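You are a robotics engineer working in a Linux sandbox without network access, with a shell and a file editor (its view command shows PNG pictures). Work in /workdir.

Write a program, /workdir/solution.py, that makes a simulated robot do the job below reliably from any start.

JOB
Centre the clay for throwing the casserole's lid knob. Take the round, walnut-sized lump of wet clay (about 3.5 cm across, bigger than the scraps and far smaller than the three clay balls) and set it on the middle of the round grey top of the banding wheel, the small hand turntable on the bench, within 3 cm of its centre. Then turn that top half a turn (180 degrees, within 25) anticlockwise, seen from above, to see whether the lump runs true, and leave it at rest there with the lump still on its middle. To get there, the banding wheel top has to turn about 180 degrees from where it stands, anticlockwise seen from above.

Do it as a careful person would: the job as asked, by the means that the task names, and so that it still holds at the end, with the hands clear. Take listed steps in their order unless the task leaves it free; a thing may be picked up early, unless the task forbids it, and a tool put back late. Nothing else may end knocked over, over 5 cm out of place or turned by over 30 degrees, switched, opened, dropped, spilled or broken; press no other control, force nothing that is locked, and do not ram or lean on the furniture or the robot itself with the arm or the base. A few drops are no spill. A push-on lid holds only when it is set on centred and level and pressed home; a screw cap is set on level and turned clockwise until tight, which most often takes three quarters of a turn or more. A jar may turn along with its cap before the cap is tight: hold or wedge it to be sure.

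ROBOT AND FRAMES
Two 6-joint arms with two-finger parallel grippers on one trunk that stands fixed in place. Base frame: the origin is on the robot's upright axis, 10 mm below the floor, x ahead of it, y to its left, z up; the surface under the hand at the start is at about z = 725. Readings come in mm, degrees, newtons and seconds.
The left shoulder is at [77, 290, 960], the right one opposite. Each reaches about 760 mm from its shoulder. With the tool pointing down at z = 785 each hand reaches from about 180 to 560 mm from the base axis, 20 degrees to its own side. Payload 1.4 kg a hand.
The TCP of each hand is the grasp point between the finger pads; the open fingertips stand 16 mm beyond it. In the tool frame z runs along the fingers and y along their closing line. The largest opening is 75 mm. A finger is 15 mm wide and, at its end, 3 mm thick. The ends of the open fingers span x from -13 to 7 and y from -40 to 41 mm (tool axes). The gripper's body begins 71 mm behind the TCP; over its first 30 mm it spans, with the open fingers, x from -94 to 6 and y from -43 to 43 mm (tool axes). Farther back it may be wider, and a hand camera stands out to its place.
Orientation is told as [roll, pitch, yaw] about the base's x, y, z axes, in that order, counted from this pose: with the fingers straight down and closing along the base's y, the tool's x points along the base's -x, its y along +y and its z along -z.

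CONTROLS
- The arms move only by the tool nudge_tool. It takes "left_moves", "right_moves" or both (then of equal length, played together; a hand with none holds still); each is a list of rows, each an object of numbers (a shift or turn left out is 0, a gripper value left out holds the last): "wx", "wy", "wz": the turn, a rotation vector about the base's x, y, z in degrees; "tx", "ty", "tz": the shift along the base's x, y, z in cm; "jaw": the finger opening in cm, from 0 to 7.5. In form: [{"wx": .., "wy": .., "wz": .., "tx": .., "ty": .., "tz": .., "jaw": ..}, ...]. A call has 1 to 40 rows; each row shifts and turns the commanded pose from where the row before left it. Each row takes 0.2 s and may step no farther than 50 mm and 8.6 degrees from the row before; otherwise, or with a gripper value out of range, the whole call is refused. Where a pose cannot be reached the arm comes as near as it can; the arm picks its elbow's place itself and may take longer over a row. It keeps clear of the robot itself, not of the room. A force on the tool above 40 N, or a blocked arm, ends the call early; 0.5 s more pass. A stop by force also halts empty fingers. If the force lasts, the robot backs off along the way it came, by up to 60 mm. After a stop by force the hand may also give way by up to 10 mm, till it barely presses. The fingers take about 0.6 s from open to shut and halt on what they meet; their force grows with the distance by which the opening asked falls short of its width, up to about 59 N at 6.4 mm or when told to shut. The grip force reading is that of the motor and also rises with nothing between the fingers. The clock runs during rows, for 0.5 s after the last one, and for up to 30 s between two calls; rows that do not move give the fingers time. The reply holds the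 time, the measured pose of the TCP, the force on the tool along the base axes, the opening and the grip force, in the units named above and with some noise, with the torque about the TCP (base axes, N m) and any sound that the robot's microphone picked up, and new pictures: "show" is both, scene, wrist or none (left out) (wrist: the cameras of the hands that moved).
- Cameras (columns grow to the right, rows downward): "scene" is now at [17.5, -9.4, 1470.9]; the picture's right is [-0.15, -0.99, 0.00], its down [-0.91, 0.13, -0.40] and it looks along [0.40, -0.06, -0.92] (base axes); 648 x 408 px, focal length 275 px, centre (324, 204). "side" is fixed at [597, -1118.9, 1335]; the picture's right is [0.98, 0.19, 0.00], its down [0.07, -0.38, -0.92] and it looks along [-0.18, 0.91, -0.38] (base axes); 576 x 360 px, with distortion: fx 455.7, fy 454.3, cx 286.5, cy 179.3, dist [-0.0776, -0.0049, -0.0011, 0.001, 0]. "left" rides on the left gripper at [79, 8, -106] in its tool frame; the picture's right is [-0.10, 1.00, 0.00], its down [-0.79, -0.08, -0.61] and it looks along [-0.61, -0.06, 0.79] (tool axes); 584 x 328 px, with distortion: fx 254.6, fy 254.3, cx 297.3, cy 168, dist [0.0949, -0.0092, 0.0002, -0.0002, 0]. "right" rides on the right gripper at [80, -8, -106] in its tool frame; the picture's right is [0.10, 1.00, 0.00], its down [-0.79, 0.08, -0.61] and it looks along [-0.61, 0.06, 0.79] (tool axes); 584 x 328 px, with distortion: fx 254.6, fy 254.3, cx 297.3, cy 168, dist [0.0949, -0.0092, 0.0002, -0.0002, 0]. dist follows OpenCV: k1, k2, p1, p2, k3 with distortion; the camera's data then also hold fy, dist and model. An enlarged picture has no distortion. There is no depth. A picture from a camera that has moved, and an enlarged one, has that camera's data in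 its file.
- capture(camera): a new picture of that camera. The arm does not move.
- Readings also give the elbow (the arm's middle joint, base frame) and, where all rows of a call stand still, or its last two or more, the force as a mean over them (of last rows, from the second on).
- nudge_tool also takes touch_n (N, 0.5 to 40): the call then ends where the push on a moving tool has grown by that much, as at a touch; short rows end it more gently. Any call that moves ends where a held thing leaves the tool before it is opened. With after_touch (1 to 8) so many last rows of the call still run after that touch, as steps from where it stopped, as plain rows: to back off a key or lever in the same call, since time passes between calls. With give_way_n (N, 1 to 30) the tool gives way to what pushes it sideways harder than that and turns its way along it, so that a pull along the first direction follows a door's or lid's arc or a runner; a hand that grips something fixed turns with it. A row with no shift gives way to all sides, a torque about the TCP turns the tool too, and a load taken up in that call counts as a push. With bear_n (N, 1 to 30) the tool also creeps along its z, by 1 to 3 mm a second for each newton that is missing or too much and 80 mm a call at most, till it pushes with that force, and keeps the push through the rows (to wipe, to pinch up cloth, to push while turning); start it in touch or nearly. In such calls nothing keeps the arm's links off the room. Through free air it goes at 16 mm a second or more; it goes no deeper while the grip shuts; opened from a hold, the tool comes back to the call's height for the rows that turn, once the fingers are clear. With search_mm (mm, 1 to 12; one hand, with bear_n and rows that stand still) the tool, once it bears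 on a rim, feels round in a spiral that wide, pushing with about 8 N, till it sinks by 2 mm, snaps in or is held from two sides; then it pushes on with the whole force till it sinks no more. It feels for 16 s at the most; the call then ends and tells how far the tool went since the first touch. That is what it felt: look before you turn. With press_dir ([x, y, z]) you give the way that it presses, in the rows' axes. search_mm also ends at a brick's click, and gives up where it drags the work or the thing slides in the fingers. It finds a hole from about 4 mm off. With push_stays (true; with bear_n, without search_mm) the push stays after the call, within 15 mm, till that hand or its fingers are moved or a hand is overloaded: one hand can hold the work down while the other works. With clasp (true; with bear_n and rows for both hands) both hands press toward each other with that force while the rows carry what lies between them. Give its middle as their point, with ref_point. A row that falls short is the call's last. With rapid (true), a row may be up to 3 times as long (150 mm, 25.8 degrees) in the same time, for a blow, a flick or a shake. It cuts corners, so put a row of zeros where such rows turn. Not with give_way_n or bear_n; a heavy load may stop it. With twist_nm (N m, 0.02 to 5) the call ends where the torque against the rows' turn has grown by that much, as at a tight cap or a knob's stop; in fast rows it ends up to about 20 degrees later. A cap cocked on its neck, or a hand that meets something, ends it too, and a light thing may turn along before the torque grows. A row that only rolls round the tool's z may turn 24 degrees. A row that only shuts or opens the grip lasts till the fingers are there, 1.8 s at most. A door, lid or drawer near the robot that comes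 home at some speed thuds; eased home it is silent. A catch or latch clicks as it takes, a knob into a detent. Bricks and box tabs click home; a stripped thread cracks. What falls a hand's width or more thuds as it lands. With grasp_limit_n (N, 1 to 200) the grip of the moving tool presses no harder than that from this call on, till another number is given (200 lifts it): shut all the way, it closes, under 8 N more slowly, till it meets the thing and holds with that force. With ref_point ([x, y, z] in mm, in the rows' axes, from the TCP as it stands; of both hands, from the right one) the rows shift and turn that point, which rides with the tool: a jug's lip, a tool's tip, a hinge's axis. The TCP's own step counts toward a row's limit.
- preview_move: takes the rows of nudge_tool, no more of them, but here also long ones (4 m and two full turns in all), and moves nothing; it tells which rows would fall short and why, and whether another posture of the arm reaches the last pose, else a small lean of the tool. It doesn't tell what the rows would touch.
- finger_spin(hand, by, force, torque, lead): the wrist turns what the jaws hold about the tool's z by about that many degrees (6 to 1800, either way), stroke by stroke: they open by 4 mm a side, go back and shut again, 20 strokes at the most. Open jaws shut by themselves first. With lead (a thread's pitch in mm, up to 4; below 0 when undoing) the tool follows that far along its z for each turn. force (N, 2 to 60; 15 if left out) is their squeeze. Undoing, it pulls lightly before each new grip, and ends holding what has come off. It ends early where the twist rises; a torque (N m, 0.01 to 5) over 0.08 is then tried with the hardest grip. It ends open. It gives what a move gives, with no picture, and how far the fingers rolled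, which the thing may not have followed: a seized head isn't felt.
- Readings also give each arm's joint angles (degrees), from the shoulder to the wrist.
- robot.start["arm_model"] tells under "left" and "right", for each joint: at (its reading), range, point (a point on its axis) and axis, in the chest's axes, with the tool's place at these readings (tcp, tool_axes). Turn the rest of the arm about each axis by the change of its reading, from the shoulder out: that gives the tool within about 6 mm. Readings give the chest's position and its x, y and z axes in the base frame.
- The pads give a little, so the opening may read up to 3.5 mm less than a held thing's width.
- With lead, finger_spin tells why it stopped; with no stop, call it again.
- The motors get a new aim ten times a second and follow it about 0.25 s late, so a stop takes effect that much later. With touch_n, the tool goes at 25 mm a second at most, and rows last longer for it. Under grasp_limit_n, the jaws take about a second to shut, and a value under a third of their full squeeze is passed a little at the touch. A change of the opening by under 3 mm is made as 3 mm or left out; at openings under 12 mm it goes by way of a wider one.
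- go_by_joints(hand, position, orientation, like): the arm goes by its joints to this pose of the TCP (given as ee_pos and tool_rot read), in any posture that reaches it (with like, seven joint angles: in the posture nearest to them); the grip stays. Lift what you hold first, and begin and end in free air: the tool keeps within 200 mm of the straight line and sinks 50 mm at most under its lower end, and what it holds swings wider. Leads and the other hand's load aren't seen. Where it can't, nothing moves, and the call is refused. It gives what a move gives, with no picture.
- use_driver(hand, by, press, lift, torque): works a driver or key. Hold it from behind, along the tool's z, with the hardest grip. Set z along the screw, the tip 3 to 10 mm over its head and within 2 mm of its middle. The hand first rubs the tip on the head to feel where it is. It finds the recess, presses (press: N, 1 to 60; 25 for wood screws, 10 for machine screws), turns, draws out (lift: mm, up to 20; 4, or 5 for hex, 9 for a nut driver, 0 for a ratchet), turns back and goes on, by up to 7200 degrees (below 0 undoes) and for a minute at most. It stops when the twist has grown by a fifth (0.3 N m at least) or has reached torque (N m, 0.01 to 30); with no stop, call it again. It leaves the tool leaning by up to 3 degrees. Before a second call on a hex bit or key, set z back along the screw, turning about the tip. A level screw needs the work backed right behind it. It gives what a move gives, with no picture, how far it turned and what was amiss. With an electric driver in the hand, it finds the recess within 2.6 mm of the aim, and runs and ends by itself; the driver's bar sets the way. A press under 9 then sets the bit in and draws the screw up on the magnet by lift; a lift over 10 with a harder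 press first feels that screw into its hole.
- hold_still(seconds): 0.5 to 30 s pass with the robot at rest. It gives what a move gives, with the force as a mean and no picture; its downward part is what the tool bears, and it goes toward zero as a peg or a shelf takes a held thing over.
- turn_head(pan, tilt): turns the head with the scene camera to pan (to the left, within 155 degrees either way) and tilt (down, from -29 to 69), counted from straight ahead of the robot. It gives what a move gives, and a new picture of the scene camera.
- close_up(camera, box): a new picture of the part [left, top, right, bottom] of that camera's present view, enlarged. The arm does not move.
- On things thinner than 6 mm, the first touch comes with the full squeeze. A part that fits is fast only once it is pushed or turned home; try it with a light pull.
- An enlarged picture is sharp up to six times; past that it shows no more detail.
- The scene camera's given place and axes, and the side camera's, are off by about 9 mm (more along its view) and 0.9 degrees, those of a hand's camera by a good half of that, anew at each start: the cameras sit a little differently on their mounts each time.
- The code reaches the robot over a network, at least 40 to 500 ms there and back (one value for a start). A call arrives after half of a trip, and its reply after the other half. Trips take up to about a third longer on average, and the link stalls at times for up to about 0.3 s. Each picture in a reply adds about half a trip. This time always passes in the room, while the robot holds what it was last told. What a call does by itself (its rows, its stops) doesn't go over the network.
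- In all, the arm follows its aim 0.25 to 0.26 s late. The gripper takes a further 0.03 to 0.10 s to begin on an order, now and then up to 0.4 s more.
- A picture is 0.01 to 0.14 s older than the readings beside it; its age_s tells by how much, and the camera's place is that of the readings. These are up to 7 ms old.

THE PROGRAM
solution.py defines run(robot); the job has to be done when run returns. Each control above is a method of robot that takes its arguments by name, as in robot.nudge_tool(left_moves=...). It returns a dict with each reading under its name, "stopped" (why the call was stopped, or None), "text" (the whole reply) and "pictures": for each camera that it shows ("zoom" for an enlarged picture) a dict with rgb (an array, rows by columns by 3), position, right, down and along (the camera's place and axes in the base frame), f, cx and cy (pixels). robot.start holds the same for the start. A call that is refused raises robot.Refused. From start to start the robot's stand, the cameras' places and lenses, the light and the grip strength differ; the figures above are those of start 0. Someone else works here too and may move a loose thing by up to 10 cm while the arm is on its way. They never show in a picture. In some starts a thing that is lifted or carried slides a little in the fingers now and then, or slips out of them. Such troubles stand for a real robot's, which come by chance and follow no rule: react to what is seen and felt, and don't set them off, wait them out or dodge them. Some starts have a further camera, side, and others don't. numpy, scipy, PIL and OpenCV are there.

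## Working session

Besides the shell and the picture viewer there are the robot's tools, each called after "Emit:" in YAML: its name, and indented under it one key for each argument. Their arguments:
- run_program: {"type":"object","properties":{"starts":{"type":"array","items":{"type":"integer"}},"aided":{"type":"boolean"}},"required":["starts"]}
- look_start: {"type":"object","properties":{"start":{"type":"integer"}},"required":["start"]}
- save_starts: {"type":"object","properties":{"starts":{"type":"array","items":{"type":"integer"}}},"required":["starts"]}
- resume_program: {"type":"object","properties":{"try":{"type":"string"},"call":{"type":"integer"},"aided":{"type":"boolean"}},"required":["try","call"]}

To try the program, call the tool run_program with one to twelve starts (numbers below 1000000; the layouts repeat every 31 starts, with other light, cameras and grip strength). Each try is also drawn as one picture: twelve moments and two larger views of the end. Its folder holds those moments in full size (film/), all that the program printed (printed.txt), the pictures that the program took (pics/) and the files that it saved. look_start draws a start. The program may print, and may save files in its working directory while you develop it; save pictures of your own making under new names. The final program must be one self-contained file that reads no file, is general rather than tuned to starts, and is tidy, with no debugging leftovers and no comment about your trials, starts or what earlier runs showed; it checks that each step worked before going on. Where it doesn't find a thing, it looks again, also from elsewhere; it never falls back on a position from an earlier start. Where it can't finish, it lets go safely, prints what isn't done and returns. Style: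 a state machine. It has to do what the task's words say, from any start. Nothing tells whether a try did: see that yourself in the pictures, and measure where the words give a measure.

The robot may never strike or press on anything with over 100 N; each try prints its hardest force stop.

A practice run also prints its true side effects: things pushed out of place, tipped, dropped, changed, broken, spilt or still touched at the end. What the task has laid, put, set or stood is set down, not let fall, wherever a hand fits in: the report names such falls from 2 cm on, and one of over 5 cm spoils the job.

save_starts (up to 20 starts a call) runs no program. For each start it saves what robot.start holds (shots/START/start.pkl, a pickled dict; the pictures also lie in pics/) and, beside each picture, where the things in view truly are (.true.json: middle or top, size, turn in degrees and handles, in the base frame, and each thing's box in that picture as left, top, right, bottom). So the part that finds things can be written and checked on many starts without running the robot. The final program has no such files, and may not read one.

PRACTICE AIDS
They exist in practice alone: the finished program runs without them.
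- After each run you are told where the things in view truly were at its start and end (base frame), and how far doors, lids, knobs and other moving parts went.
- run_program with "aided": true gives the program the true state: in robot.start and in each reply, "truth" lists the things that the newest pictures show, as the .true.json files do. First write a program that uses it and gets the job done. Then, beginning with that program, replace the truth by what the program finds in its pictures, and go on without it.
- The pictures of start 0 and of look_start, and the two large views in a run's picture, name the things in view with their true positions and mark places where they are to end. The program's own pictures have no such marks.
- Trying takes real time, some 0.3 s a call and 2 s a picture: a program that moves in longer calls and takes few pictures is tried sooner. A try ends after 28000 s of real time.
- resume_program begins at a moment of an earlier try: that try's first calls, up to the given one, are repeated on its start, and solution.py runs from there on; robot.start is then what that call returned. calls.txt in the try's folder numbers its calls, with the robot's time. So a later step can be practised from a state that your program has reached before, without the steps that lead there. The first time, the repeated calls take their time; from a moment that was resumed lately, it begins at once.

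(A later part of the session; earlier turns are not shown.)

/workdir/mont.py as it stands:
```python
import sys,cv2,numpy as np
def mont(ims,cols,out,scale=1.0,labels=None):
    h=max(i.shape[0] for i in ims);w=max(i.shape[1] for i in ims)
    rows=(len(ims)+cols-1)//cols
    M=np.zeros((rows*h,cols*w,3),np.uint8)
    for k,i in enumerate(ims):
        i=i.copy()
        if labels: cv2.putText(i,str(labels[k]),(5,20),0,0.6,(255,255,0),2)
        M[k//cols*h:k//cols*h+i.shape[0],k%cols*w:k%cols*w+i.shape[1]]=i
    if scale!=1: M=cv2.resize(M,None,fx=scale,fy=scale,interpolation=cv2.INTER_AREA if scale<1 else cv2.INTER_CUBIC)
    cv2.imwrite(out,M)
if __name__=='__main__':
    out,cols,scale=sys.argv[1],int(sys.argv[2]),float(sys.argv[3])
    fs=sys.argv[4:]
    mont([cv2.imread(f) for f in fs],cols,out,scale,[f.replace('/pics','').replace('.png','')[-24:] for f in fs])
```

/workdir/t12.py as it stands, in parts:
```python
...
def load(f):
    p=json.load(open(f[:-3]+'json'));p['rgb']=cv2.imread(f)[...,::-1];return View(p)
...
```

Emit:
run_program:
  starts: [27,120,151,182]
  aided: true

```text
start 27: the program ran to its end; ended at 339 s after 262 calls; force stops 0; side effects: none; picture: runs/014_start27/film.png
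truly, at the start (base frame, mm): small clay lump middle [598.0, 216.0, 732.0]; banding wheel top [688.0, -221.0, 800.0], turned -145.0 degrees; banding wheel top middle [688.0, -221.0, 791.0], turned to -0.0 degrees (shut 0.0, open 360.0); wet clay dab middle [412.0, 193.0, 732.0]; muddy round sponge middle [485.0, 166.0, 730.0]; pointed wooden rib middle [573.0, 163.0, 722.0], turned -45.0 degrees; dry clay crumb middle [372.0, 297.0, 640.0], turned -35.0 degrees; dry clay crumb middle [301.0, 347.0, 646.0], turned -25.0 degrees; square wooden rib middle [554.0, 300.0, 721.0], turned -45.0 degrees; dry clay crumb middle [400.0, 328.0, 640.0], turned 25.0 degrees; dry clay crumb middle [421.0, 319.0, 640.0], turned 55.0 degrees; dry clay chip middle [445.0, 304.0, 640.0], turned -45.0 degrees; dry clay crumb middle [279.0, 369.0, 641.0], turned -45.0 degrees; dry clay chip middle [459.0, 318.0, 640.0], turned -45.0 degrees; dry clay scrap middle [608.0, 278.0, 725.0], turned 54.0 degrees; banding wheel middle [688.0, -221.0, 744.0], turned -145.0 degrees
truly, at the end (base frame, mm): small clay lump middle [684.0, -229.0, 813.0]; banding wheel top [688.0, -221.0, 800.0], turned 36.0 degrees; banding wheel top middle [688.0, -221.0, 791.0], turned to 181.2 degrees (shut 0.0, open 360.0); wet clay casserole middle [353.0, 502.0, 767.0]; muddy throwing bat middle [353.0, 502.0, 687.0], turned -45.0 degrees; wheel head middle [353.0, 502.0, 674.0], turned to 0.0 degrees (shut 0.0, open 360.0); dry clay crumb middle [279.0, 369.0, 641.0], turned -45.0 degrees; dry clay crumb middle [301.0, 347.0, 646.0], turned -25.0 degrees; dry clay crumb middle [427.0, 365.0, 641.0], turned 5.0 degrees; dry clay crumb middle [458.0, 389.0, 639.0], turned 85.0 degrees; dry clay crumb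 middle [400.0, 328.0, 640.0], turned 25.0 degrees; wet clay dab middle [412.0, 193.0, 732.0]; square wooden rib middle [554.0, 300.0, 721.0], turned -45.0 degrees; dry clay crumb middle [372.0, 297.0, 640.0], turned -35.0 degrees; dry clay crumb middle [421.0, 319.0, 640.0], turned 55.0 degrees; dry clay chip middle [470.0, 335.0, 640.0], turned -45.0 degrees
truly, parts that move: banding wheel top turns from 0 (shut) to 360 (open) degrees: -0 at the start, -4.1 to 181.2 on the way, 181.2 at the end; wheel head turns from 0 (shut) to 360 (open) degrees: 0 at the start, 0 to 0 on the way, 0 at the end; top bench drawer slides from 0 (shut) to 360 (open) mm: 0 at the start, 0 to 0 on the way, 0 at the end; wheel reverse switch turns from 0 (shut) to 24 (open) degrees: -0 at the start, -0 to -0 on the way, -0 at the end; middle bench drawer slides from 0 (shut) to 360 (open) mm: 0 at the start, 0 to 0 on the way, 0 at the end; kitchen scale tare button slides from 0 (shut) to 2 (open) mm: -0 at the start, -0 to -0 on the way, -0 at the end
The lump is 9 mm off the middle, the top at 181 degrees.
Done.

start 120: the program ran to its end; ended at 324 s after 242 calls; force stops 0; side effects: none; picture: runs/014_start120/film.png
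truly, at the start (base frame, mm): small clay lump middle [527.0, 146.0, 730.0]; banding wheel top [616.0, -292.0, 798.0], turned -145.0 degrees; banding wheel top middle [616.0, -292.0, 789.0], turned to -0.0 degrees (shut 0.0, open 360.0); wet clay dab middle [341.0, 123.0, 730.0]; muddy round sponge middle [414.0, 96.0, 728.0]; pointed wooden rib middle [502.0, 93.0, 720.0], turned -45.0 degrees; dry clay crumb middle [301.0, 227.0, 638.0], turned -35.0 degrees; square wooden rib middle [483.0, 230.0, 719.0], turned -45.0 degrees; banding wheel middle [616.0, -292.0, 742.0], turned -145.0 degrees; dry clay chip middle [374.0, 233.0, 638.0], turned -45.0 degrees; dry clay crumb middle [349.0, 249.0, 638.0], turned 55.0 degrees; dry clay crumb middle [329.0, 258.0, 638.0], turned 25.0 degrees; dry clay scrap middle [536.0, 208.0, 723.0], turned 54.0 degrees; dry clay crumb middle [229.0, 277.0, 644.0], turned -25.0 degrees; middle-sized clay ball middle [605.0, -35.0, 748.0]; wet clay scrap middle [523.0, 238.0, 722.0]
truly, at the end (base frame, mm): small clay lump middle [605.0, -298.0, 811.0]; banding wheel top [616.0, -292.0, 798.0], turned 34.0 degrees; banding wheel top middle [616.0, -292.0, 789.0], turned to 179.1 degrees (shut 0.0, open 360.0); wet clay casserole middle [283.0, 432.0, 765.0]; muddy throwing bat middle [283.0, 432.0, 685.0], turned -46.0 degrees; wheel head middle [282.0, 432.0, 672.0], turned to -0.2 degrees (shut 0.0, open 360.0); dry clay crumb middle [418.0, 364.0, 637.0], turned -25.0 degrees; dry clay crumb middle [387.0, 319.0, 637.0], turned 85.0 degrees; muddy slip bucket middle [645.0, 344.0, 829.0], turned -45.0 degrees; dry clay crumb middle [356.0, 294.0, 639.0], turned 5.0 degrees; square wooden rib middle [483.0, 230.0, 719.0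], turned -45.0 degrees; dry clay crumb middle [229.0, 277.0, 644.0], turned -25.0 degrees; dry clay chip middle [460.0, 323.0, 638.0], turned -45.0 degrees; dry clay chip middle [477.0, 338.0, 639.0], turned -45.0 degrees; dry clay crumb middle [329.0, 258.0, 638.0], turned 25.0 degrees; dry clay chip middle [429.0, 295.0, 638.0], turned -45.0 degrees
truly, parts that move: banding wheel top turns from 0 (shut) to 360 (open) degrees: -0 at the start, -4.8 to 179.1 on the way, 179.1 at the end; wheel head turns from 0 (shut) to 360 (open) degrees: -0.1 at the start, -0.2 to -0.1 on the way, -0.2 at the end; top bench drawer slides from 0 (shut) to 360 (open) mm: 0 at the start, 0 to 0 on the way, 0 at the end; kitchen scale tare button slides from 0 (shut) to 2 (open) mm: -0 at the start, -0 to -0 on the way, -0 at the end
Setback in reach: the lump is not where it was seen
Setback in reach: the lump is not where it was seen
Setback in reach: from near by this does not look like the lump
Setback in reach: the lump is not where it was seen
The lump is 15 mm off the middle, the top at 179 degrees.
Done.

start 151: the program ran to its end; ended at 164 s after 119 calls; force stops 0; side effects: none; picture: runs/014_start151/film.png
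truly, at the start (base frame, mm): small clay lump middle [679.0, 230.0, 722.0]; banding wheel top [433.0, -143.0, 789.0], turned 170.0 degrees; banding wheel top middle [433.0, -143.0, 781.0], turned to -0.0 degrees (shut 0.0, open 360.0); banding wheel middle [433.0, -143.0, 733.0], turned 170.0 degrees; muddy round sponge middle [564.0, 274.0, 719.0]; wet clay dab middle [531.0, 344.0, 721.0]; middle-sized clay ball middle [607.0, 46.0, 739.0]; pointed wooden rib middle [624.0, 210.0, 711.0], turned -90.0 degrees
truly, at the end (base frame, mm): small clay lump middle [429.0, -136.0, 803.0]; banding wheel top [433.0, -143.0, 789.0], turned -14.0 degrees; banding wheel top middle [433.0, -143.0, 781.0], turned to 176.4 degrees (shut 0.0, open 360.0); dry clay scrap middle [351.0, -493.0, 713.0], turned -90.0 degrees; dry clay scrap middle [301.0, -492.0, 710.0], turned -90.0 degrees; plaster block middle [361.0, -594.0, 725.0], turned -90.0 degrees; kitchen scale tare button middle [549.0, -525.0, 727.0], slid to -0.0 (shut 0.0, open 2.0); wet clay dab middle [531.0, 344.0, 721.0]; muddy loop tool middle [369.0, -767.0, 715.0], turned -90.0 degrees; kitchen scale middle [631.0, -465.0, 717.0], turned -86.0 degrees; muddy round sponge middle [564.0, 274.0, 719.0]; banding wheel middle [433.0, -143.0, 733.0], turned 170.0 degrees
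truly, parts that move: banding wheel top turns from 0 (shut) to 360 (open) degrees: -0 at the start, -0 to 176.4 on the way, 176.4 at the end; kitchen scale tare button slides from 0 (shut) to 2 (open) mm: -0 at the start, -0 to -0 on the way, -0 at the end; top bench drawer slides from 0 (shut) to 360 (open) mm: 0 at the start, 0 to 0 on the way, 0 at the end; middle bench drawer slides from 0 (shut) to 360 (open) mm: 0 at the start, 0 to 0 on the way, 0 at the end
The lump is 10 mm off the middle, the top at 177 degrees.
Done.

start 182: the program ran to its end; ended at 168 s after 132 calls; force stops 0; side effects: none; picture: runs/014_start182/film.png
truly, at the start (base frame, mm): small clay lump middle [527.0, 146.0, 731.0]; banding wheel top [616.0, -292.0, 798.0], turned -145.0 degrees; banding wheel top middle [616.0, -292.0, 790.0], turned to -0.0 degrees (shut 0.0, open 360.0); wet clay dab middle [341.0, 123.0, 730.0]; muddy round sponge middle [414.0, 96.0, 729.0]; pointed wooden rib middle [502.0, 93.0, 720.0], turned -45.0 degrees; square wooden rib middle [483.0, 230.0, 720.0], turned -45.0 degrees; dry clay scrap middle [536.0, 208.0, 724.0], turned 54.0 degrees; wet clay scrap middle [523.0, 238.0, 722.0]; dry clay crumb middle [301.0, 227.0, 639.0], turned -35.0 degrees; dry clay chip middle [399.0, 221.0, 643.0], turned -45.0 degrees; dry clay scrap middle [556.0, 204.0, 722.0], turned -22.0 degrees; dry clay chip middle [374.0, 233.0, 639.0], turned -45.0 degrees; wet clay scrap middle [551.0, 227.0, 726.0]; dry clay scrap middle [538.0, 242.0, 721.0], turned -54.0 degrees; dry clay crumb middle [349.0, 249.0, 639.0], turned 55.0 degrees
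truly, at the end (base frame, mm): small clay lump middle [527.0, 146.0, 731.0]; banding wheel top [616.0, -292.0, 798.0], turned -145.0 degrees; banding wheel top middle [616.0, -292.0, 790.0], turned to -0.0 degrees (shut 0.0, open 360.0); wet clay casserole middle [283.0, 432.0, 765.0]; muddy throwing bat middle [282.0, 432.0, 685.0], turned -46.0 degrees; wheel head middle [282.0, 432.0, 672.0], turned to -0.2 degrees (shut 0.0, open 360.0); dry clay crumb middle [418.0, 364.0, 638.0], turned -25.0 degrees; muddy slip bucket middle [645.0, 344.0, 829.0], turned -45.0 degrees; dry clay crumb middle [387.0, 319.0, 638.0], turned 85.0 degrees; dry clay crumb middle [356.0, 294.0, 640.0], turned 5.0 degrees; square wooden rib middle [483.0, 230.0, 720.0], turned -45.0 degrees; dry clay crumb middle [229.0, 277.0, 645.0], turned -25.0 degrees; dry clay chip middle [460.0, 323.0, 639.0], turned -45.0 degrees; dry clay chip middle [477.0, 338.0, 639.0], turned -45.0 degrees; dry clay chip middle [429.0, 295.0, 638.0], turned -45.0 degrees; wet clay scrap middle [523.0, 238.0, 722.0]
truly, parts that move: banding wheel top turns from 0 (shut) to 360 (open) degrees: -0 at the start, -0 to -0 on the way, -0 at the end; wheel head turns from 0 (shut) to 360 (open) degrees: -0.1 at the start, -0.2 to -0.1 on the way, -0.2 at the end
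Setback in reach: the lump is not where it was seen
Setback in reach: the lump is not where it was seen
Setback in reach: the lump is not where it was seen
Setback in reach: the lump is not where it was seen
Setback in reach: the lump is not where it was seen
Setback in reach: the lump is not where it was seen
Setback in reach: the lump is not where it was seen
Setback in reach: the lump is not where it was seen
Not done: the lump has not been set on the middle of the wheel.
Not done: the half turn; the top was last seen at 0 degrees.
```

```bash
cd /workdir && for n in 120 182; do grep -v ' [lr] 1 pos' runs/014_start$n/dbg.txt | cut -c1-160 | head -48 | grep -v '^   [0-9.]* [lr] '; echo; done; ls runs/014_start182/pics | grep png | head -24 | tr '\n' ' '; P=runs/014_start182/pics; python mont.py v/a.png 3 0.7 $(ls $P/*zoom.png | head -9)
```

```text
== survey
   find_wheel near [ 609.  -292.9  806. ] -> ('0.64', array([ 622.9, -288.4,  796.2]), array([-0.4,  1.1]))
   turn_between 0.0 1.00
   find_lump near [ 622.9 -288.4  810.2] -> None
   find_lump near [ 400.  -280.   729.2] -> None
   find_lump near [ 660.  -280.   729.2] -> None
   find_lump near [400.    0.  729.2] -> ('1.86', array([535.1, 152.1, 728. ]), 17.1)
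   find_lump near [660.    0.  729.2] -> ('2.02', array([536.4, 152.7, 727.6]), 16.7)
   find_lump near [400.  280.  729.2] -> ('1.83', array([534.9, 151.9, 728.3]), 17.2)
   find_lump near [660.  280.  729.2] -> ('1.91', array([536.1, 152.3, 727.9]), 17.2)
== plan
== reach
   find_lump near [536.4 152.7 727.6] -> ('1.51', array([526.2, 186.4, 758.5]), 15.4)
   locate_lump [541.5 204.2 745.3] 1.05
   find_lump near [541.5 204.2 745.3] -> ('1.66', array([552.7, 195.4, 746.9]), 15.7)
   locate_lump [561.  197.3 741. ] 2.97
   find_lump near [561.  197.3 741. ] -> None
   locate_lump [561.  197.3 741. ] 2.97
== recover
== relax
== survey
   find_wheel near [ 622.9 -288.4  796.2] -> ('0.65', array([ 623.6, -288.8,  795.4]), array([-0.2,  1. ]))
   turn_between 0.0 0.99
   find_lump near [ 623.6 -288.8  809.4] -> None
   find_lump near [ 400.  -280.   728.4] -> None
   find_lump near [ 660.  -280.   728.4] -> None
   find_lump near [400.    0.  728.4] -> ('1.79', array([535.7, 152.2, 727.4]), 17.2)
   find_lump near [660.    0.  728.4] -> ('1.90', array([536.9, 152.4, 727. ]), 17.5)
   find_lump near [400.  280.  728.4] -> ('1.82', array([533.9, 151.6, 729.8]), 17.1)
   find_lump near [660.  280.  728.4] -> ('1.88', array([536.5, 152.4, 727.3]), 17.2)
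== plan
== reach
   find_lump near [536.9 152.4 727. ] -> ('1.59', array([530.1, 183.7, 760.2]), 15.2)
   locate_lump [547.2 204.2 745.5] 1.13
   find_lump near [547.2 204.2 745.5] -> None
   locate_lump [547.2 204.2 745.5] 1.13

== survey
   find_wheel near [ 601.7 -284.   806. ] -> ('0.66', array([ 607.5, -297.1,  788.3]), array([-0.9, -0. ]))
   turn_between 0.0 1.00
   find_lump near [ 607.5 -297.1  802.3] -> None
   find_lump near [ 400.  -280.   721.3] -> None
   find_lump near [ 660.  -280.   721.3] -> None
   find_lump near [400.    0.  721.3] -> ('2.03', array([516.8, 141.3, 720.7]), 17.2)
   find_lump near [660.    0.  721.3] -> ('1.50', array([520.8, 141. , 720.2]), 15.2)
   find_lump near [400.  280.  721.3] -> ('1.88', array([518.3, 141.5, 720.4]), 16.5)
   find_lump near [660.  280.  721.3] -> None
== plan
== reach
   find_lump near [516.8 141.3 720.7] -> None
   locate_lump [516.8 141.3 720.7] 0.00
== recover
== relax
== survey
   find_wheel near [ 607.5 -297.1  788.3] -> ('0.66', array([ 607. , -296.5,  789. ]), array([-1. , -0.2]))
   turn_between 0.0 0.99
   find_lump near [ 607.  -296.5  803. ] -> None
   find_lump near [ 400. -280.  722.] -> None
   find_lump near [ 660. -280.  722.] -> None
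   find_lump near [400.   0. 722.] -> ('2.04', array([516.4, 141.2, 721.1]), 17.1)
   find_lump near [660.   0. 722.] -> ('1.48', array([520.3, 140.6, 721. ]), 15.3)
   find_lump near [400. 280. 722.] -> ('1.87', array([517.8, 140.9, 721.5]), 16.3)
   find_lump near [660. 280. 722.] -> None
== plan
== reach
   find_lump near [516.4 141.2 721.1] -> None
   locate_lump [516.4 141.2 721.1] 0.00
== recover
== relax
== survey
   find_wheel near [ 607.  -296.5  789. ] -> ('0.66', array([ 607.9, -297.1,  788. ]), array([-0.9, -0.1]))
   turn_between 0.0 0.99

000_left.png 000_right.png 000_scene.png 000_side.png 003_scene.png 004_zoom.png 005_zoom.png 006_zoom.png 007_zoom.png 008_zoom.png 009_zoom.png 010_zoom.png 011_zoom.png 014_zoom.png 024_zoom.png 025_zoom.png 026_zoom.png 027_zoom.png 029_zoom.png 030_zoom.png 031_zoom.png 034_zoom.png 043_zoom.png 045_zoom.png 
```

View /workdir/v/a.png

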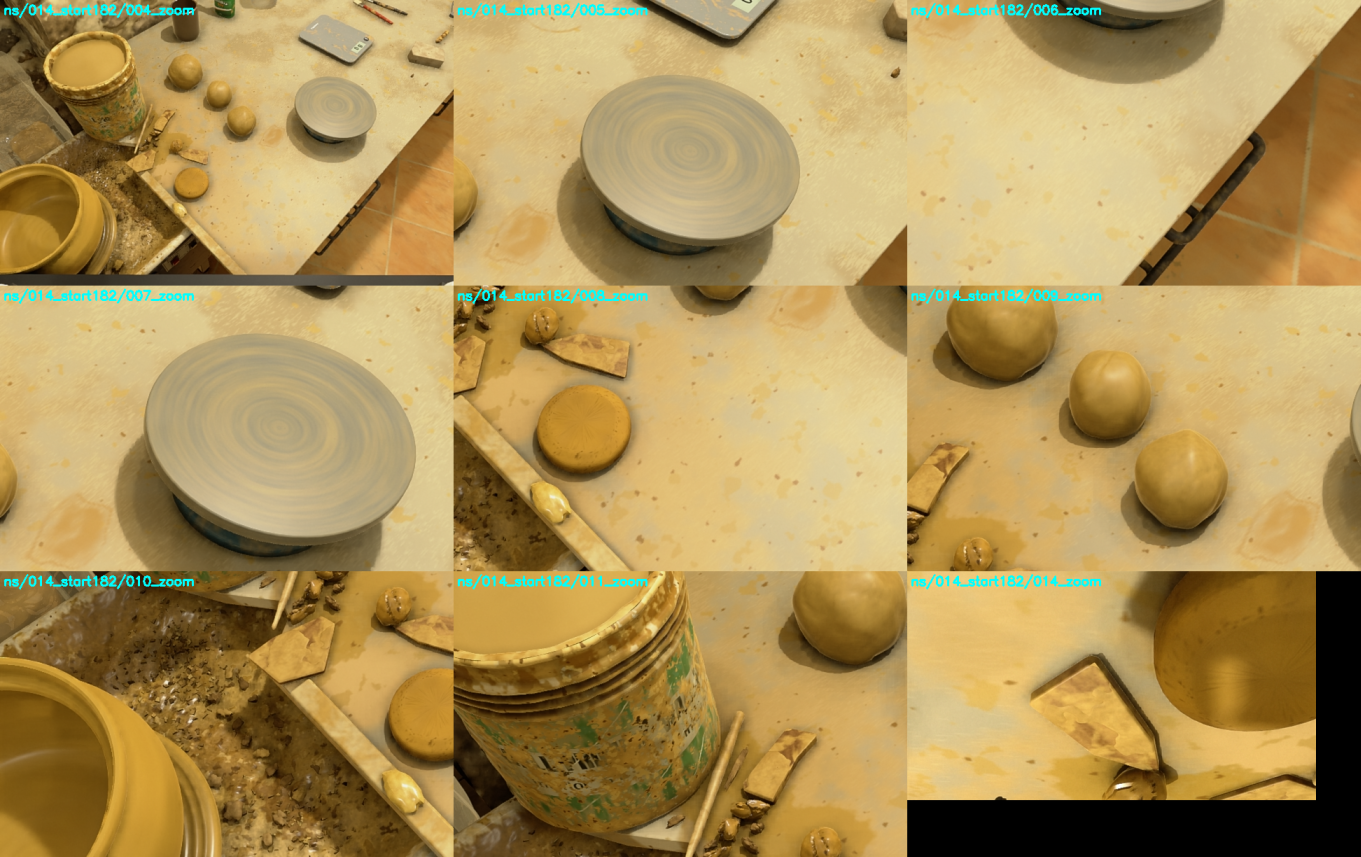

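```bash
cd /workdir && sed -n '/== plan/,/== recover/p' runs/014_start182/dbg.txt | head -8| cut -c1-160; grep -v ' [lr] 1 pos' runs/014_start120/dbg.txt | sed -n '/== plan/,/== \(recover\|survey\)/p' | cut -c1-160; cat runs/014_start182/pics/014_zoom.json; grep -m3 -n 'close_up.*right' runs/014_start182/calls.txt; sed -n 10,16p runs/014_start182/calls.txt | cut -c1-200
```

```text
== plan
== reach
   15.7 r 18 pos [445.   70.2 830. ] err [ 0.1 -1.6  4.3] lean 39.0 w 62.1 Fz 0.4 [527.0, 146.0, 731.0] -0.0  
   find_lump near [516.8 141.3 720.7] -> None
   locate_lump [516.8 141.3 720.7] 0.00
== recover
== plan
== reach
== plan
== reach
   18.1 r 18 pos [461.5  81.  836.1] err [-2.4 -2.9  3.5] lean 44.6 w 61.9 Fz 1.0 [527.0, 146.0, 730.0] -0.0  
   find_lump near [536.4 152.7 727.6] -> ('1.51', array([526.2, 186.4, 758.5]), 15.4)
   locate_lump [541.5 204.2 745.3] 1.05
   20.4 r 4 pos [519.9 177.7 826.9] err [-0.9 -4.8  7.6] lean 55.2 w 61.9 Fz 1.2 [527.0, 146.0, 730.0] -0.0  
   find_lump near [541.5 204.2 745.3] -> ('1.66', array([552.7, 195.4, 746.9]), 15.7)
   locate_lump [561.  197.3 741. ] 2.97
   22.3 r 2 pos [550.1 189.7 788. ] err [-2.4  0.8  7. ] lean 55.1 w 61.9 Fz -0.1 [527.0, 146.0, 730.0] -0.0  
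   find_lump near [561.  197.3 741. ] -> None
   locate_lump [561.  197.3 741. ] 2.97
== recover
== plan
== reach
   46.5 r 18 pos [464.8  77.4 837.1] err [ 0.5 -6.1  5.1] lean 44.5 w 61.9 Fz 0.7 [527.0, 146.0, 730.0] -0.0  
   find_lump near [536.9 152.4 727. ] -> ('1.59', array([530.1, 183.7, 760.2]), 15.2)
   locate_lump [547.2 204.2 745.5] 1.13
   48.9 r 4 pos [528.1 179.5 830.7] err [ 1.8 -3.1 11.2] lean 55.0 w 61.9 Fz 0.7 [527.0, 146.0, 730.0] -0.0  
   find_lump near [547.2 204.2 745.5] -> None
   locate_lump [547.2 204.2 745.5] 1.13
== recover
== plan
== reach
   72.9 r 18 pos [464.2  78.8 839.5] err [ 0.2 -4.7  7.3] lean 45.0 w 61.9 Fz 1.8 [527.0, 146.0, 730.0] -0.0  
   find_lump near [536.5 152.3 727.2] -> ('1.53', array([526.1, 186. , 758. ]), 15.5)
   locate_lump [540.4 202.8 745.1] 1.04
   75.1 r 4 pos [520.2 179.1 827.5] err [ 0.6 -2.   8.4] lean 55.3 w 61.9 Fz 1.5 [527.0, 146.0, 730.0] -0.0  
   find_lump near [540.4 202.8 745.1] -> ('1.46', array([551.7, 195.1, 748.5]), 15.2)
   locate_lump [563.6 200.1 740.7] 3.31
   77.0 r 2 pos [556.7 192.8 790.3] err [1.6 1.1 9.6] lean 55.5 w 61.9 Fz 3.2 [527.0, 146.0, 730.0] -0.0  
   find_lump near [563.6 200.1 740.7] -> ('1.46', array([574.3, 192.6, 746.9]), 15.2)
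   locate_lump [584.  193.4 745.3] 9.25
== recover
== plan
== reach
   100.5 r 18 pos [465.   79.  831.9] err [ 1.  -4.5 -0.4] lean 45.0 w 61.9 Fz 1.8 [527.0, 146.0, 730.0] -0.0  
   find_lump near [536.6 152.4 727.3] -> ('1.63', array([526.7, 184.2, 758.8]), 17.1)
   locate_lump [527.2 183.2 755.9] 1.11
   102.5 r 3 pos [508.7 157.7 833.6] err [ 2.3 -3.9  3.7] lean 50.5 w 61.9 Fz 1.3 [527.0, 146.0, 730.0] -0.0  
   find_lump near [527.2 183.2 755.9] -> ('1.63', array([527. , 181.5, 752.7]), 15.5)
   locate_lump [533.6 185.8 744.3] 2.33
   104.5 r 2 pos [527.6 171.5 787.5] err [ 2.3 -5.7  3.2] lean 51.2 w 61.9 Fz -0.1 [527.0, 146.0, 730.0] -0.0  
   find_lump near [533.6 185.8 744.3] -> None
   locate_lump [533.6 185.8 744.3] 2.33
== recover
== plan
== reach
   127.8 r 18 pos [466.9  79.2 834.6] err [ 3.  -4.2  2.2] lean 45.0 w 61.9 Fz 1.4 [527.0, 146.0, 730.0] -0.0  
   find_lump near [536.4 152.2 727.4] -> ('1.70', array([527.2, 183.6, 758.4]), 16.9)
   locate_lump [528.9 184.2 754.7] 1.06
   129.9 r 3 pos [509.6 161.  835.8] err [ 1.5 -1.6  7.1] lean 50.4 w 61.9 Fz 0.6 [527.0, 146.0, 730.0] -0.0  
   find_lump near [528.9 184.2 754.7] -> ('1.84', array([531.1, 181.6, 753.6]), 17.5)
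   locate_lump [527.1 176.4 756. ] 1.34
   find_lump near [527.1 176.4 756. ] -> ('1.83', array([529.6, 173.7, 754.5]), 15.7)
   locate_lump [535.3 177.7 750.9] 2.67
== grasp
   133.5 r 2 pos [528.7 169.  789.1] err [ 1.8 -0.2  7.2] lean 48.4 w 61.9 Fz 2.1 [527.0, 146.0, 730.0] -0.0  
== lower [535.3 177.7 754.9] 20.0
== relax
   148.4 r 3 pos [530.9 168.7 759.7] err [ 1.2 -1.7  1.9] lean 48.6 w 61.9 Fz -0.9 [527.0, 146.0, 730.0] -0.0  
   find_lump near [535.3 177.7 750.9] -> None
   locate_lump [530.8 173.2 754.7] 2.33
== carry
   154.7 r 2 pos [539.8 176.2 767.8] err [ 1.3 -3.   5. ] lean 50.9 w 33.4 Fz 1.1 [531.0, 158.0, 738.0] -0.0  
   156.2 r 4 pos [535.9 171.6 774.6] err [ -2.6  -7.6 -18.2] lean 49.0 w 33.4 Fz -3.2 [526.0, 153.0, 744.0] -0.0  
   158.0 r 5 pos [481.8 122.3 857.9] err [ -1.9  -3.5 -13.2] lean 33.3 w 33.4 Fz -2.3 [472.0, 101.0, 837.0] -0.0  
   162.1 r 16 pos [ 569.5 -290.3  907.4] err [-0.5 -0.8  6.3] lean 16.9 w 33.4 Fz -2.6 [545.0, -284.0, 897.0] -0.0  
   find_wheel near [ 623.  -288.4  796.1] -> ('0.37', array([ 652.7, -288.8,  813.2]), array([ 6.6, -1.1]))
   165.0 r 6 pos [ 628.5 -289.4  845.3] err [-0.8 -2.2 -9.1] lean 46.4 w 33.4 Fz -1.0 [622.0, -285.0, 817.0] -0.0  
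== set_down
== lower [ 629.3 -287.2  822.4] 26.0
== relax
   177.9 r 3 pos [ 632.6 -290.5  839.2] err [-0.7 -0.8  0.8] lean 48.6 w 33.4 Fz -0.8 [627.0, -285.0, 811.0] 0.3  
   183.2 r 2 pos [ 645.1 -290.2  848.9] err [-0.7 -0.7  5.5] lean 49.4 w 62.3 Fz 1.1 [628.0, -285.0, 811.0] 0.3  
   184.9 r 5 pos [ 643.1 -290.3  872.9] err [ -2.7  -0.8 -10.5] lean 47.7 w 62.3 Fz -1.9 [628.0, -285.0, 811.0] 0.3  
== survey
{"position": [356.5, -23.7, 862.2], "right": [-0.7385, 0.6716, -0.0596], "down": [0.1114, 0.2087, 0.9716], "along": [0.6649, 0.7109, -0.2289], "f": 697.1, "cx": 291.3, "cy": 390.4, "age_s": 0.072}10 10.3 s close_up
11 10.9 s close_up
12 15.7 s nudge_tool
13 15.8 s close_up
14 17.5 s hold_still
15 18.3 s nudge_tool
16 19.1 s nudge_tool
```

Emit:
save_starts:
  starts: [200,201,202,203,204,205,206,207,208,209,210,211,212,213,214,215,216,217,218,219]

```text
shots/200: start.pkl, pics/000_scene.true.json, pics/000_right.true.json, pics/000_left.true.json, pics/000_side.true.json
shots/201: start.pkl, pics/000_scene.true.json, pics/000_right.true.json, pics/000_left.true.json, pics/000_side.true.json
shots/202: start.pkl, pics/000_scene.true.json, pics/000_right.true.json, pics/000_left.true.json, pics/000_side.true.json
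shots/203: start.pkl, pics/000_scene.true.json, pics/000_right.true.json, pics/000_left.true.json, pics/000_side.true.json
shots/204: start.pkl, pics/000_scene.true.json, pics/000_right.true.json, pics/000_left.true.json, pics/000_side.true.json
shots/205: start.pkl, pics/000_scene.true.json, pics/000_right.true.json, pics/000_left.true.json, pics/000_side.true.json
shots/206: start.pkl, pics/000_scene.true.json, pics/000_right.true.json, pics/000_left.true.json, pics/000_side.true.json
shots/207: start.pkl, pics/000_scene.true.json, pics/000_right.true.json, pics/000_left.true.json, pics/000_side.true.json
shots/208: start.pkl, pics/000_scene.true.json, pics/000_right.true.json, pics/000_left.true.json, pics/000_side.true.json
shots/209: start.pkl, pics/000_scene.true.json, pics/000_right.true.json, pics/000_left.true.json, pics/000_side.true.json
shots/210: start.pkl, pics/000_scene.true.json, pics/000_right.true.json, pics/000_left.true.json, pics/000_side.true.json
shots/211: start.pkl, pics/000_scene.true.json, pics/000_right.true.json, pics/000_left.true.json, pics/000_side.true.json
shots/212: start.pkl, pics/000_scene.true.json, pics/000_right.true.json, pics/000_left.true.json, pics/000_side.true.json
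shots/213: start.pkl, pics/000_scene.true.json, pics/000_right.true.json, pics/000_left.true.json, pics/000_side.true.json
shots/214: start.pkl, pics/000_scene.true.json, pics/000_right.true.json, pics/000_left.true.json, pics/000_side.true.json
shots/215: start.pkl, pics/000_scene.true.json, pics/000_right.true.json, pics/000_left.true.json, pics/000_side.true.json
shots/216: start.pkl, pics/000_scene.true.json, pics/000_right.true.json, pics/000_left.true.json, pics/000_side.true.json
shots/217: start.pkl, pics/000_scene.true.json, pics/000_right.true.json, pics/000_left.true.json, pics/000_side.true.json
shots/218: start.pkl, pics/000_scene.true.json, pics/000_right.true.json, pics/000_left.true.json, pics/000_side.true.json
shots/219: start.pkl, pics/000_scene.true.json, pics/000_right.true.json, pics/000_left.true.json, pics/000_side.true.json
```

```bash
cd /workdir && cat > stands.py <<'E'
import glob,json,sys,numpy as np
lo=int(sys.argv[1]) if len(sys.argv)>1 else 0
rows=[]
for d in sorted(glob.glob('shots/*'),key=lambda x:int(x[6:])):
    n=int(d[6:])
    if n<lo: continue
    T={}
    for f in glob.glob(d+'/pics/*.true.json'):
        j=json.load(open(f))
        for x in (j if isinstance(j,list) else j.get('things',j)): T[x['name']]=x
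    L=T.get('small clay lump',{}).get('centre');W=T.get('banding wheel top') or T.get('banding wheel');y=T.get('banding wheel',{}).get('yaw')
    W=W and (W.get('centre') or W.get('top'))
    D=lambda p,s: '  ?' if not p else '%3.0f'%np.hypot(p[0]-60,p[1]-300*s)
    print(n,n%31,'L',L and [int(a) for a in L[:2]],'W',W and [int(a) for a in W[:2]],'yaw',y,'l',D(L,1),D(W,1),'r',D(L,-1),D(W,-1))
E
python stands.py
```

```text
0 0 L [655, 177] W [404, -193] yaw 169.0 l 608 601 r 763 360
1 1 L [601, 271] W [398, -127] yaw 176.0 l 542 545 r 787 380
2 2 L [657, 264] W [423, -117] yaw 171.0 l 598 553 r 821 407
3 3 L [684, 176] W [432, -193] yaw 169.0 l 636 618 r 785 387
4 4 L [599, 278] W [395, -120] yaw 176.0 l 539 537 r 790 380
5 5 L [656, 193] W [405, -176] yaw 169.0 l 606 588 r 773 367
6 6 L [669, 141] W [396, -212] yaw 165.0 l 629 612 r 752 347
7 7 L [628, 225] W [377, -145] yaw 169.0 l 573 546 r 773 353
8 8 L [705, 196] W [440, -163] yaw 167.0 l 653 599 r 814 404
9 9 L [643, 201] W [404, -176] yaw 171.0 l 591 587 r 769 366
10 10 L [616, 247] W [405, -147] yaw 175.0 l 559 565 r 780 377
11 11 L [680, 165] W [415, -195] yaw 167.0 l 635 609 r 775 370
12 12 L [618, 255] W [420, -145] yaw 177.0 l 560 572 r 787 392
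13 13 L [646, 244] W [402, -131] yaw 170.0 l 589 550 r 800 381
14 14 L [675, 222] W [431, -153] yaw 170.0 l 620 586 r 807 399
15 15 L [647, 186] W [401, -187] yaw 170.0 l 598 595 r 762 359
16 16 L [648, 204] W [395, -165] yaw 169.0 l 596 573 r 774 361
17 17 L [643, 300] W [436, -96] yaw 175.0 l 583 546 r 837 428
18 18 L [685, 227] W [464, -162] yaw 174.0 l 629 614 r 818 427
19 19 L [650, 124] W [366, -221] yaw 164.0 l 616 604 r 727 316
200 14 L [675, 222] W [431, -153] yaw 170.0 l 620 586 r 807 399
201 15 L [647, 186] W [401, -187] yaw 170.0 l 598 595 r 762 359
202 16 L [648, 204] W [395, -165] yaw 169.0 l 596 573 r 774 361
203 17 L [643, 300] W [436, -96] yaw 175.0 l 583 546 r 837 428
204 18 L [685, 227] W [464, -162] yaw 174.0 l 629 614 r 818 427
205 19 L [650, 124] W [366, -221] yaw 164.0 l 616 604 r 727 316
206 20 L [683, 199] W [422, -164] yaw 167.0 l 631 589 r 798 387
207 21 L [692, 157] W [437, -210] yaw 168.0 l 648 634 r 780 388
208 22 L [653, 199] W [382, -157] yaw 166.0 l 602 559 r 775 352
209 23 L [653, 303] W [451, -96] yaw 176.0 l 593 557 r 846 441
210 24 L [660, 193] W [419, -183] yaw 170.0 l 609 602 r 777 378
211 25 L [638, 177] W [374, -184] yaw 167.0 l 591 577 r 749 335
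212 26 L [680, 257] W [462, -133] yaw 174.0 l 621 591 r 833 435
213 27 L [598, 216] W [688, -221] yaw -145.0 l 545 816 r 745 633
214 28 L [647, 277] W [432, -115] yaw 174.0 l 587 557 r 823 415
215 29 L [650, 185] W [383, -173] yaw 166.0 l 601 573 r 764 347
216 30 L [697, 193] W [433, -167] yaw 167.0 l 646 598 r 805 396
217 0 L [655, 177] W [404, -193] yaw 169.0 l 608 601 r 763 360
218 1 L [601, 271] W [398, -127] yaw 176.0 l 542 545 r 787 380
219 2 L [657, 264] W [423, -117] yaw 171.0 l 598 553 r 821 407
```

Emit:
save_starts:
  starts: [244,275,306,337,368,399,430,461,492,523,554,585,616,647,678,709]

```text
shots/244: start.pkl, pics/000_scene.true.json, pics/000_right.true.json, pics/000_left.true.json, pics/000_side.true.json
shots/275: start.pkl, pics/000_scene.true.json, pics/000_right.true.json, pics/000_left.true.json, pics/000_side.true.json
shots/306: start.pkl, pics/000_scene.true.json, pics/000_right.true.json, pics/000_left.true.json, pics/000_side.true.json
shots/337: start.pkl, pics/000_scene.true.json, pics/000_right.true.json, pics/000_left.true.json, pics/000_side.true.json
shots/368: start.pkl, pics/000_scene.true.json, pics/000_right.true.json, pics/000_left.true.json, pics/000_side.true.json
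shots/399: start.pkl, pics/000_scene.true.json, pics/000_right.true.json, pics/000_left.true.json, pics/000_side.true.json
shots/430: start.pkl, pics/000_scene.true.json, pics/000_right.true.json, pics/000_left.true.json, pics/000_side.true.json
shots/461: start.pkl, pics/000_scene.true.json, pics/000_right.true.json, pics/000_left.true.json, pics/000_side.true.json
shots/492: start.pkl, pics/000_scene.true.json, pics/000_right.true.json, pics/000_left.true.json, pics/000_side.true.json
shots/523: start.pkl, pics/000_scene.true.json, pics/000_right.true.json, pics/000_left.true.json, pics/000_side.true.json
shots/554: start.pkl, pics/000_scene.true.json, pics/000_right.true.json, pics/000_left.true.json, pics/000_side.true.json
shots/585: start.pkl, pics/000_scene.true.json, pics/000_right.true.json, pics/000_left.true.json, pics/000_side.true.json
shots/616: start.pkl, pics/000_scene.true.json, pics/000_right.true.json, pics/000_left.true.json, pics/000_side.true.json
shots/647: start.pkl, pics/000_scene.true.json, pics/000_right.true.json, pics/000_left.true.json, pics/000_side.true.json
shots/678: start.pkl, pics/000_scene.true.json, pics/000_right.true.json, pics/000_left.true.json, pics/000_side.true.json
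shots/709: start.pkl, pics/000_scene.true.json, pics/000_right.true.json, pics/000_left.true.json, pics/000_side.true.json
```

Emit:
save_starts:
  starts: [220,221,222,223,224,225,226,227,228,229,230,7001,15234,23456,38765,41111,59876,612345,777777,888123]

```text
shots/220: start.pkl, pics/000_scene.true.json, pics/000_right.true.json, pics/000_left.true.json, pics/000_side.true.json
shots/221: start.pkl, pics/000_scene.true.json, pics/000_right.true.json, pics/000_left.true.json, pics/000_side.true.json
shots/222: start.pkl, pics/000_scene.true.json, pics/000_right.true.json, pics/000_left.true.json, pics/000_side.true.json
shots/223: start.pkl, pics/000_scene.true.json, pics/000_right.true.json, pics/000_left.true.json, pics/000_side.true.json
shots/224: start.pkl, pics/000_scene.true.json, pics/000_right.true.json, pics/000_left.true.json, pics/000_side.true.json
shots/225: start.pkl, pics/000_scene.true.json, pics/000_right.true.json, pics/000_left.true.json, pics/000_side.true.json
shots/226: start.pkl, pics/000_scene.true.json, pics/000_right.true.json, pics/000_left.true.json, pics/000_side.true.json
shots/227: start.pkl, pics/000_scene.true.json, pics/000_right.true.json, pics/000_left.true.json, pics/000_side.true.json
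shots/228: start.pkl, pics/000_scene.true.json, pics/000_right.true.json, pics/000_left.true.json, pics/000_side.true.json
shots/229: start.pkl, pics/000_scene.true.json, pics/000_right.true.json, pics/000_left.true.json, pics/000_side.true.json
shots/230: start.pkl, pics/000_scene.true.json, pics/000_right.true.json, pics/000_left.true.json, pics/000_side.true.json
shots/7001: start.pkl, pics/000_scene.true.json, pics/000_right.true.json, pics/000_left.true.json, pics/000_side.true.json
shots/15234: start.pkl, pics/000_scene.true.json, pics/000_right.true.json, pics/000_left.true.json, pics/000_side.true.json
shots/23456: start.pkl, pics/000_scene.true.json, pics/000_right.true.json, pics/000_left.true.json, pics/000_side.true.json
shots/38765: start.pkl, pics/000_scene.true.json, pics/000_right.true.json, pics/000_left.true.json, pics/000_side.true.json
shots/41111: start.pkl, pics/000_scene.true.json, pics/000_right.true.json, pics/000_left.true.json, pics/000_side.true.json
shots/59876: start.pkl, pics/000_scene.true.json, pics/000_right.true.json, pics/000_left.true.json, pics/000_side.true.json
shots/612345: start.pkl, pics/000_scene.true.json, pics/000_right.true.json, pics/000_left.true.json, pics/000_side.true.json
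shots/777777: start.pkl, pics/000_scene.true.json, pics/000_right.true.json, pics/000_left.true.json, pics/000_side.true.json
shots/888123: start.pkl, pics/000_scene.true.json, pics/000_right.true.json, pics/000_left.true.json, pics/000_side.true.json
```

```bash
cd /workdir && python stands.py 220
```

```text
220 3 L [684, 176] W [432, -193] yaw 169.0 l 636 618 r 785 387
221 4 L [599, 278] W [395, -120] yaw 176.0 l 539 537 r 790 380
222 5 L [656, 193] W [405, -176] yaw 169.0 l 606 588 r 773 367
223 6 L [669, 141] W [396, -212] yaw 165.0 l 629 612 r 752 347
224 7 L [628, 225] W [377, -145] yaw 169.0 l 573 546 r 773 353
225 8 L [705, 196] W [440, -163] yaw 167.0 l 653 599 r 814 404
226 9 L [643, 201] W [404, -176] yaw 171.0 l 591 587 r 769 366
227 10 L [616, 247] W [405, -147] yaw 175.0 l 559 565 r 780 377
228 11 L [680, 165] W [415, -194] yaw 167.0 l 635 608 r 775 370
229 12 L [618, 255] W [420, -146] yaw 177.0 l 560 573 r 787 392
230 13 L [646, 244] W [402, -131] yaw 170.0 l 589 550 r 800 381
244 27 L [679, 230] W [433, -143] yaw 170.0 l 623 579 r 815 405
275 27 L [598, 216] W [688, -221] yaw -145.0 l 545 816 r 745 633
306 27 L [599, 287] W [688, -151] yaw -145.0 l 539 773 r 797 645
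337 27 L [679, 230] W [433, -143] yaw 170.0 l 623 579 r 815 405
368 27 L [527, 146] W [616, -292] yaw -145.0 l 492 812 r 646 556
399 27 L [679, 230] W [433, -143] yaw 170.0 l 623 579 r 815 405
430 27 L [679, 230] W [433, -143] yaw 170.0 l 623 579 r 815 405
461 27 L [599, 287] W [688, -151] yaw -145.0 l 539 773 r 797 645
492 27 L [599, 287] W [688, -151] yaw -145.0 l 539 773 r 797 645
523 27 L [679, 230] W [433, -143] yaw 170.0 l 623 579 r 815 405
554 27 L [679, 230] W [433, -143] yaw 170.0 l 623 579 r 815 405
585 27 L [598, 216] W [688, -221] yaw -145.0 l 545 816 r 745 633
616 27 L [598, 216] W [688, -221] yaw -145.0 l 545 816 r 745 633
647 27 L [679, 230] W [433, -143] yaw 170.0 l 623 579 r 815 405
678 27 L [679, 230] W [433, -143] yaw 170.0 l 623 579 r 815 405
709 27 L [599, 287] W [688, -151] yaw -145.0 l 539 773 r 797 645
7001 26 L [680, 257] W [462, -133] yaw 174.0 l 621 591 r 833 435
15234 13 L [646, 244] W [402, -131] yaw 170.0 l 589 550 r 800 381
23456 20 L [683, 199] W [422, -164] yaw 167.0 l 631 589 r 798 387
38765 15 L [647, 186] W [401, -187] yaw 170.0 l 598 595 r 762 359
41111 5 L [656, 193] W [405, -176] yaw 169.0 l 606 588 r 773 367
59876 15 L [647, 186] W [401, -187] yaw 170.0 l 598 595 r 762 359
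612345 2 L [657, 264] W [423, -117] yaw 171.0 l 598 553 r 821 407
777777 18 L [685, 227] W [464, -162] yaw 174.0 l 629 614 r 818 427
888123 4 L [599, 278] W [395, -120] yaw 176.0 l 539 537 r 790 380
```

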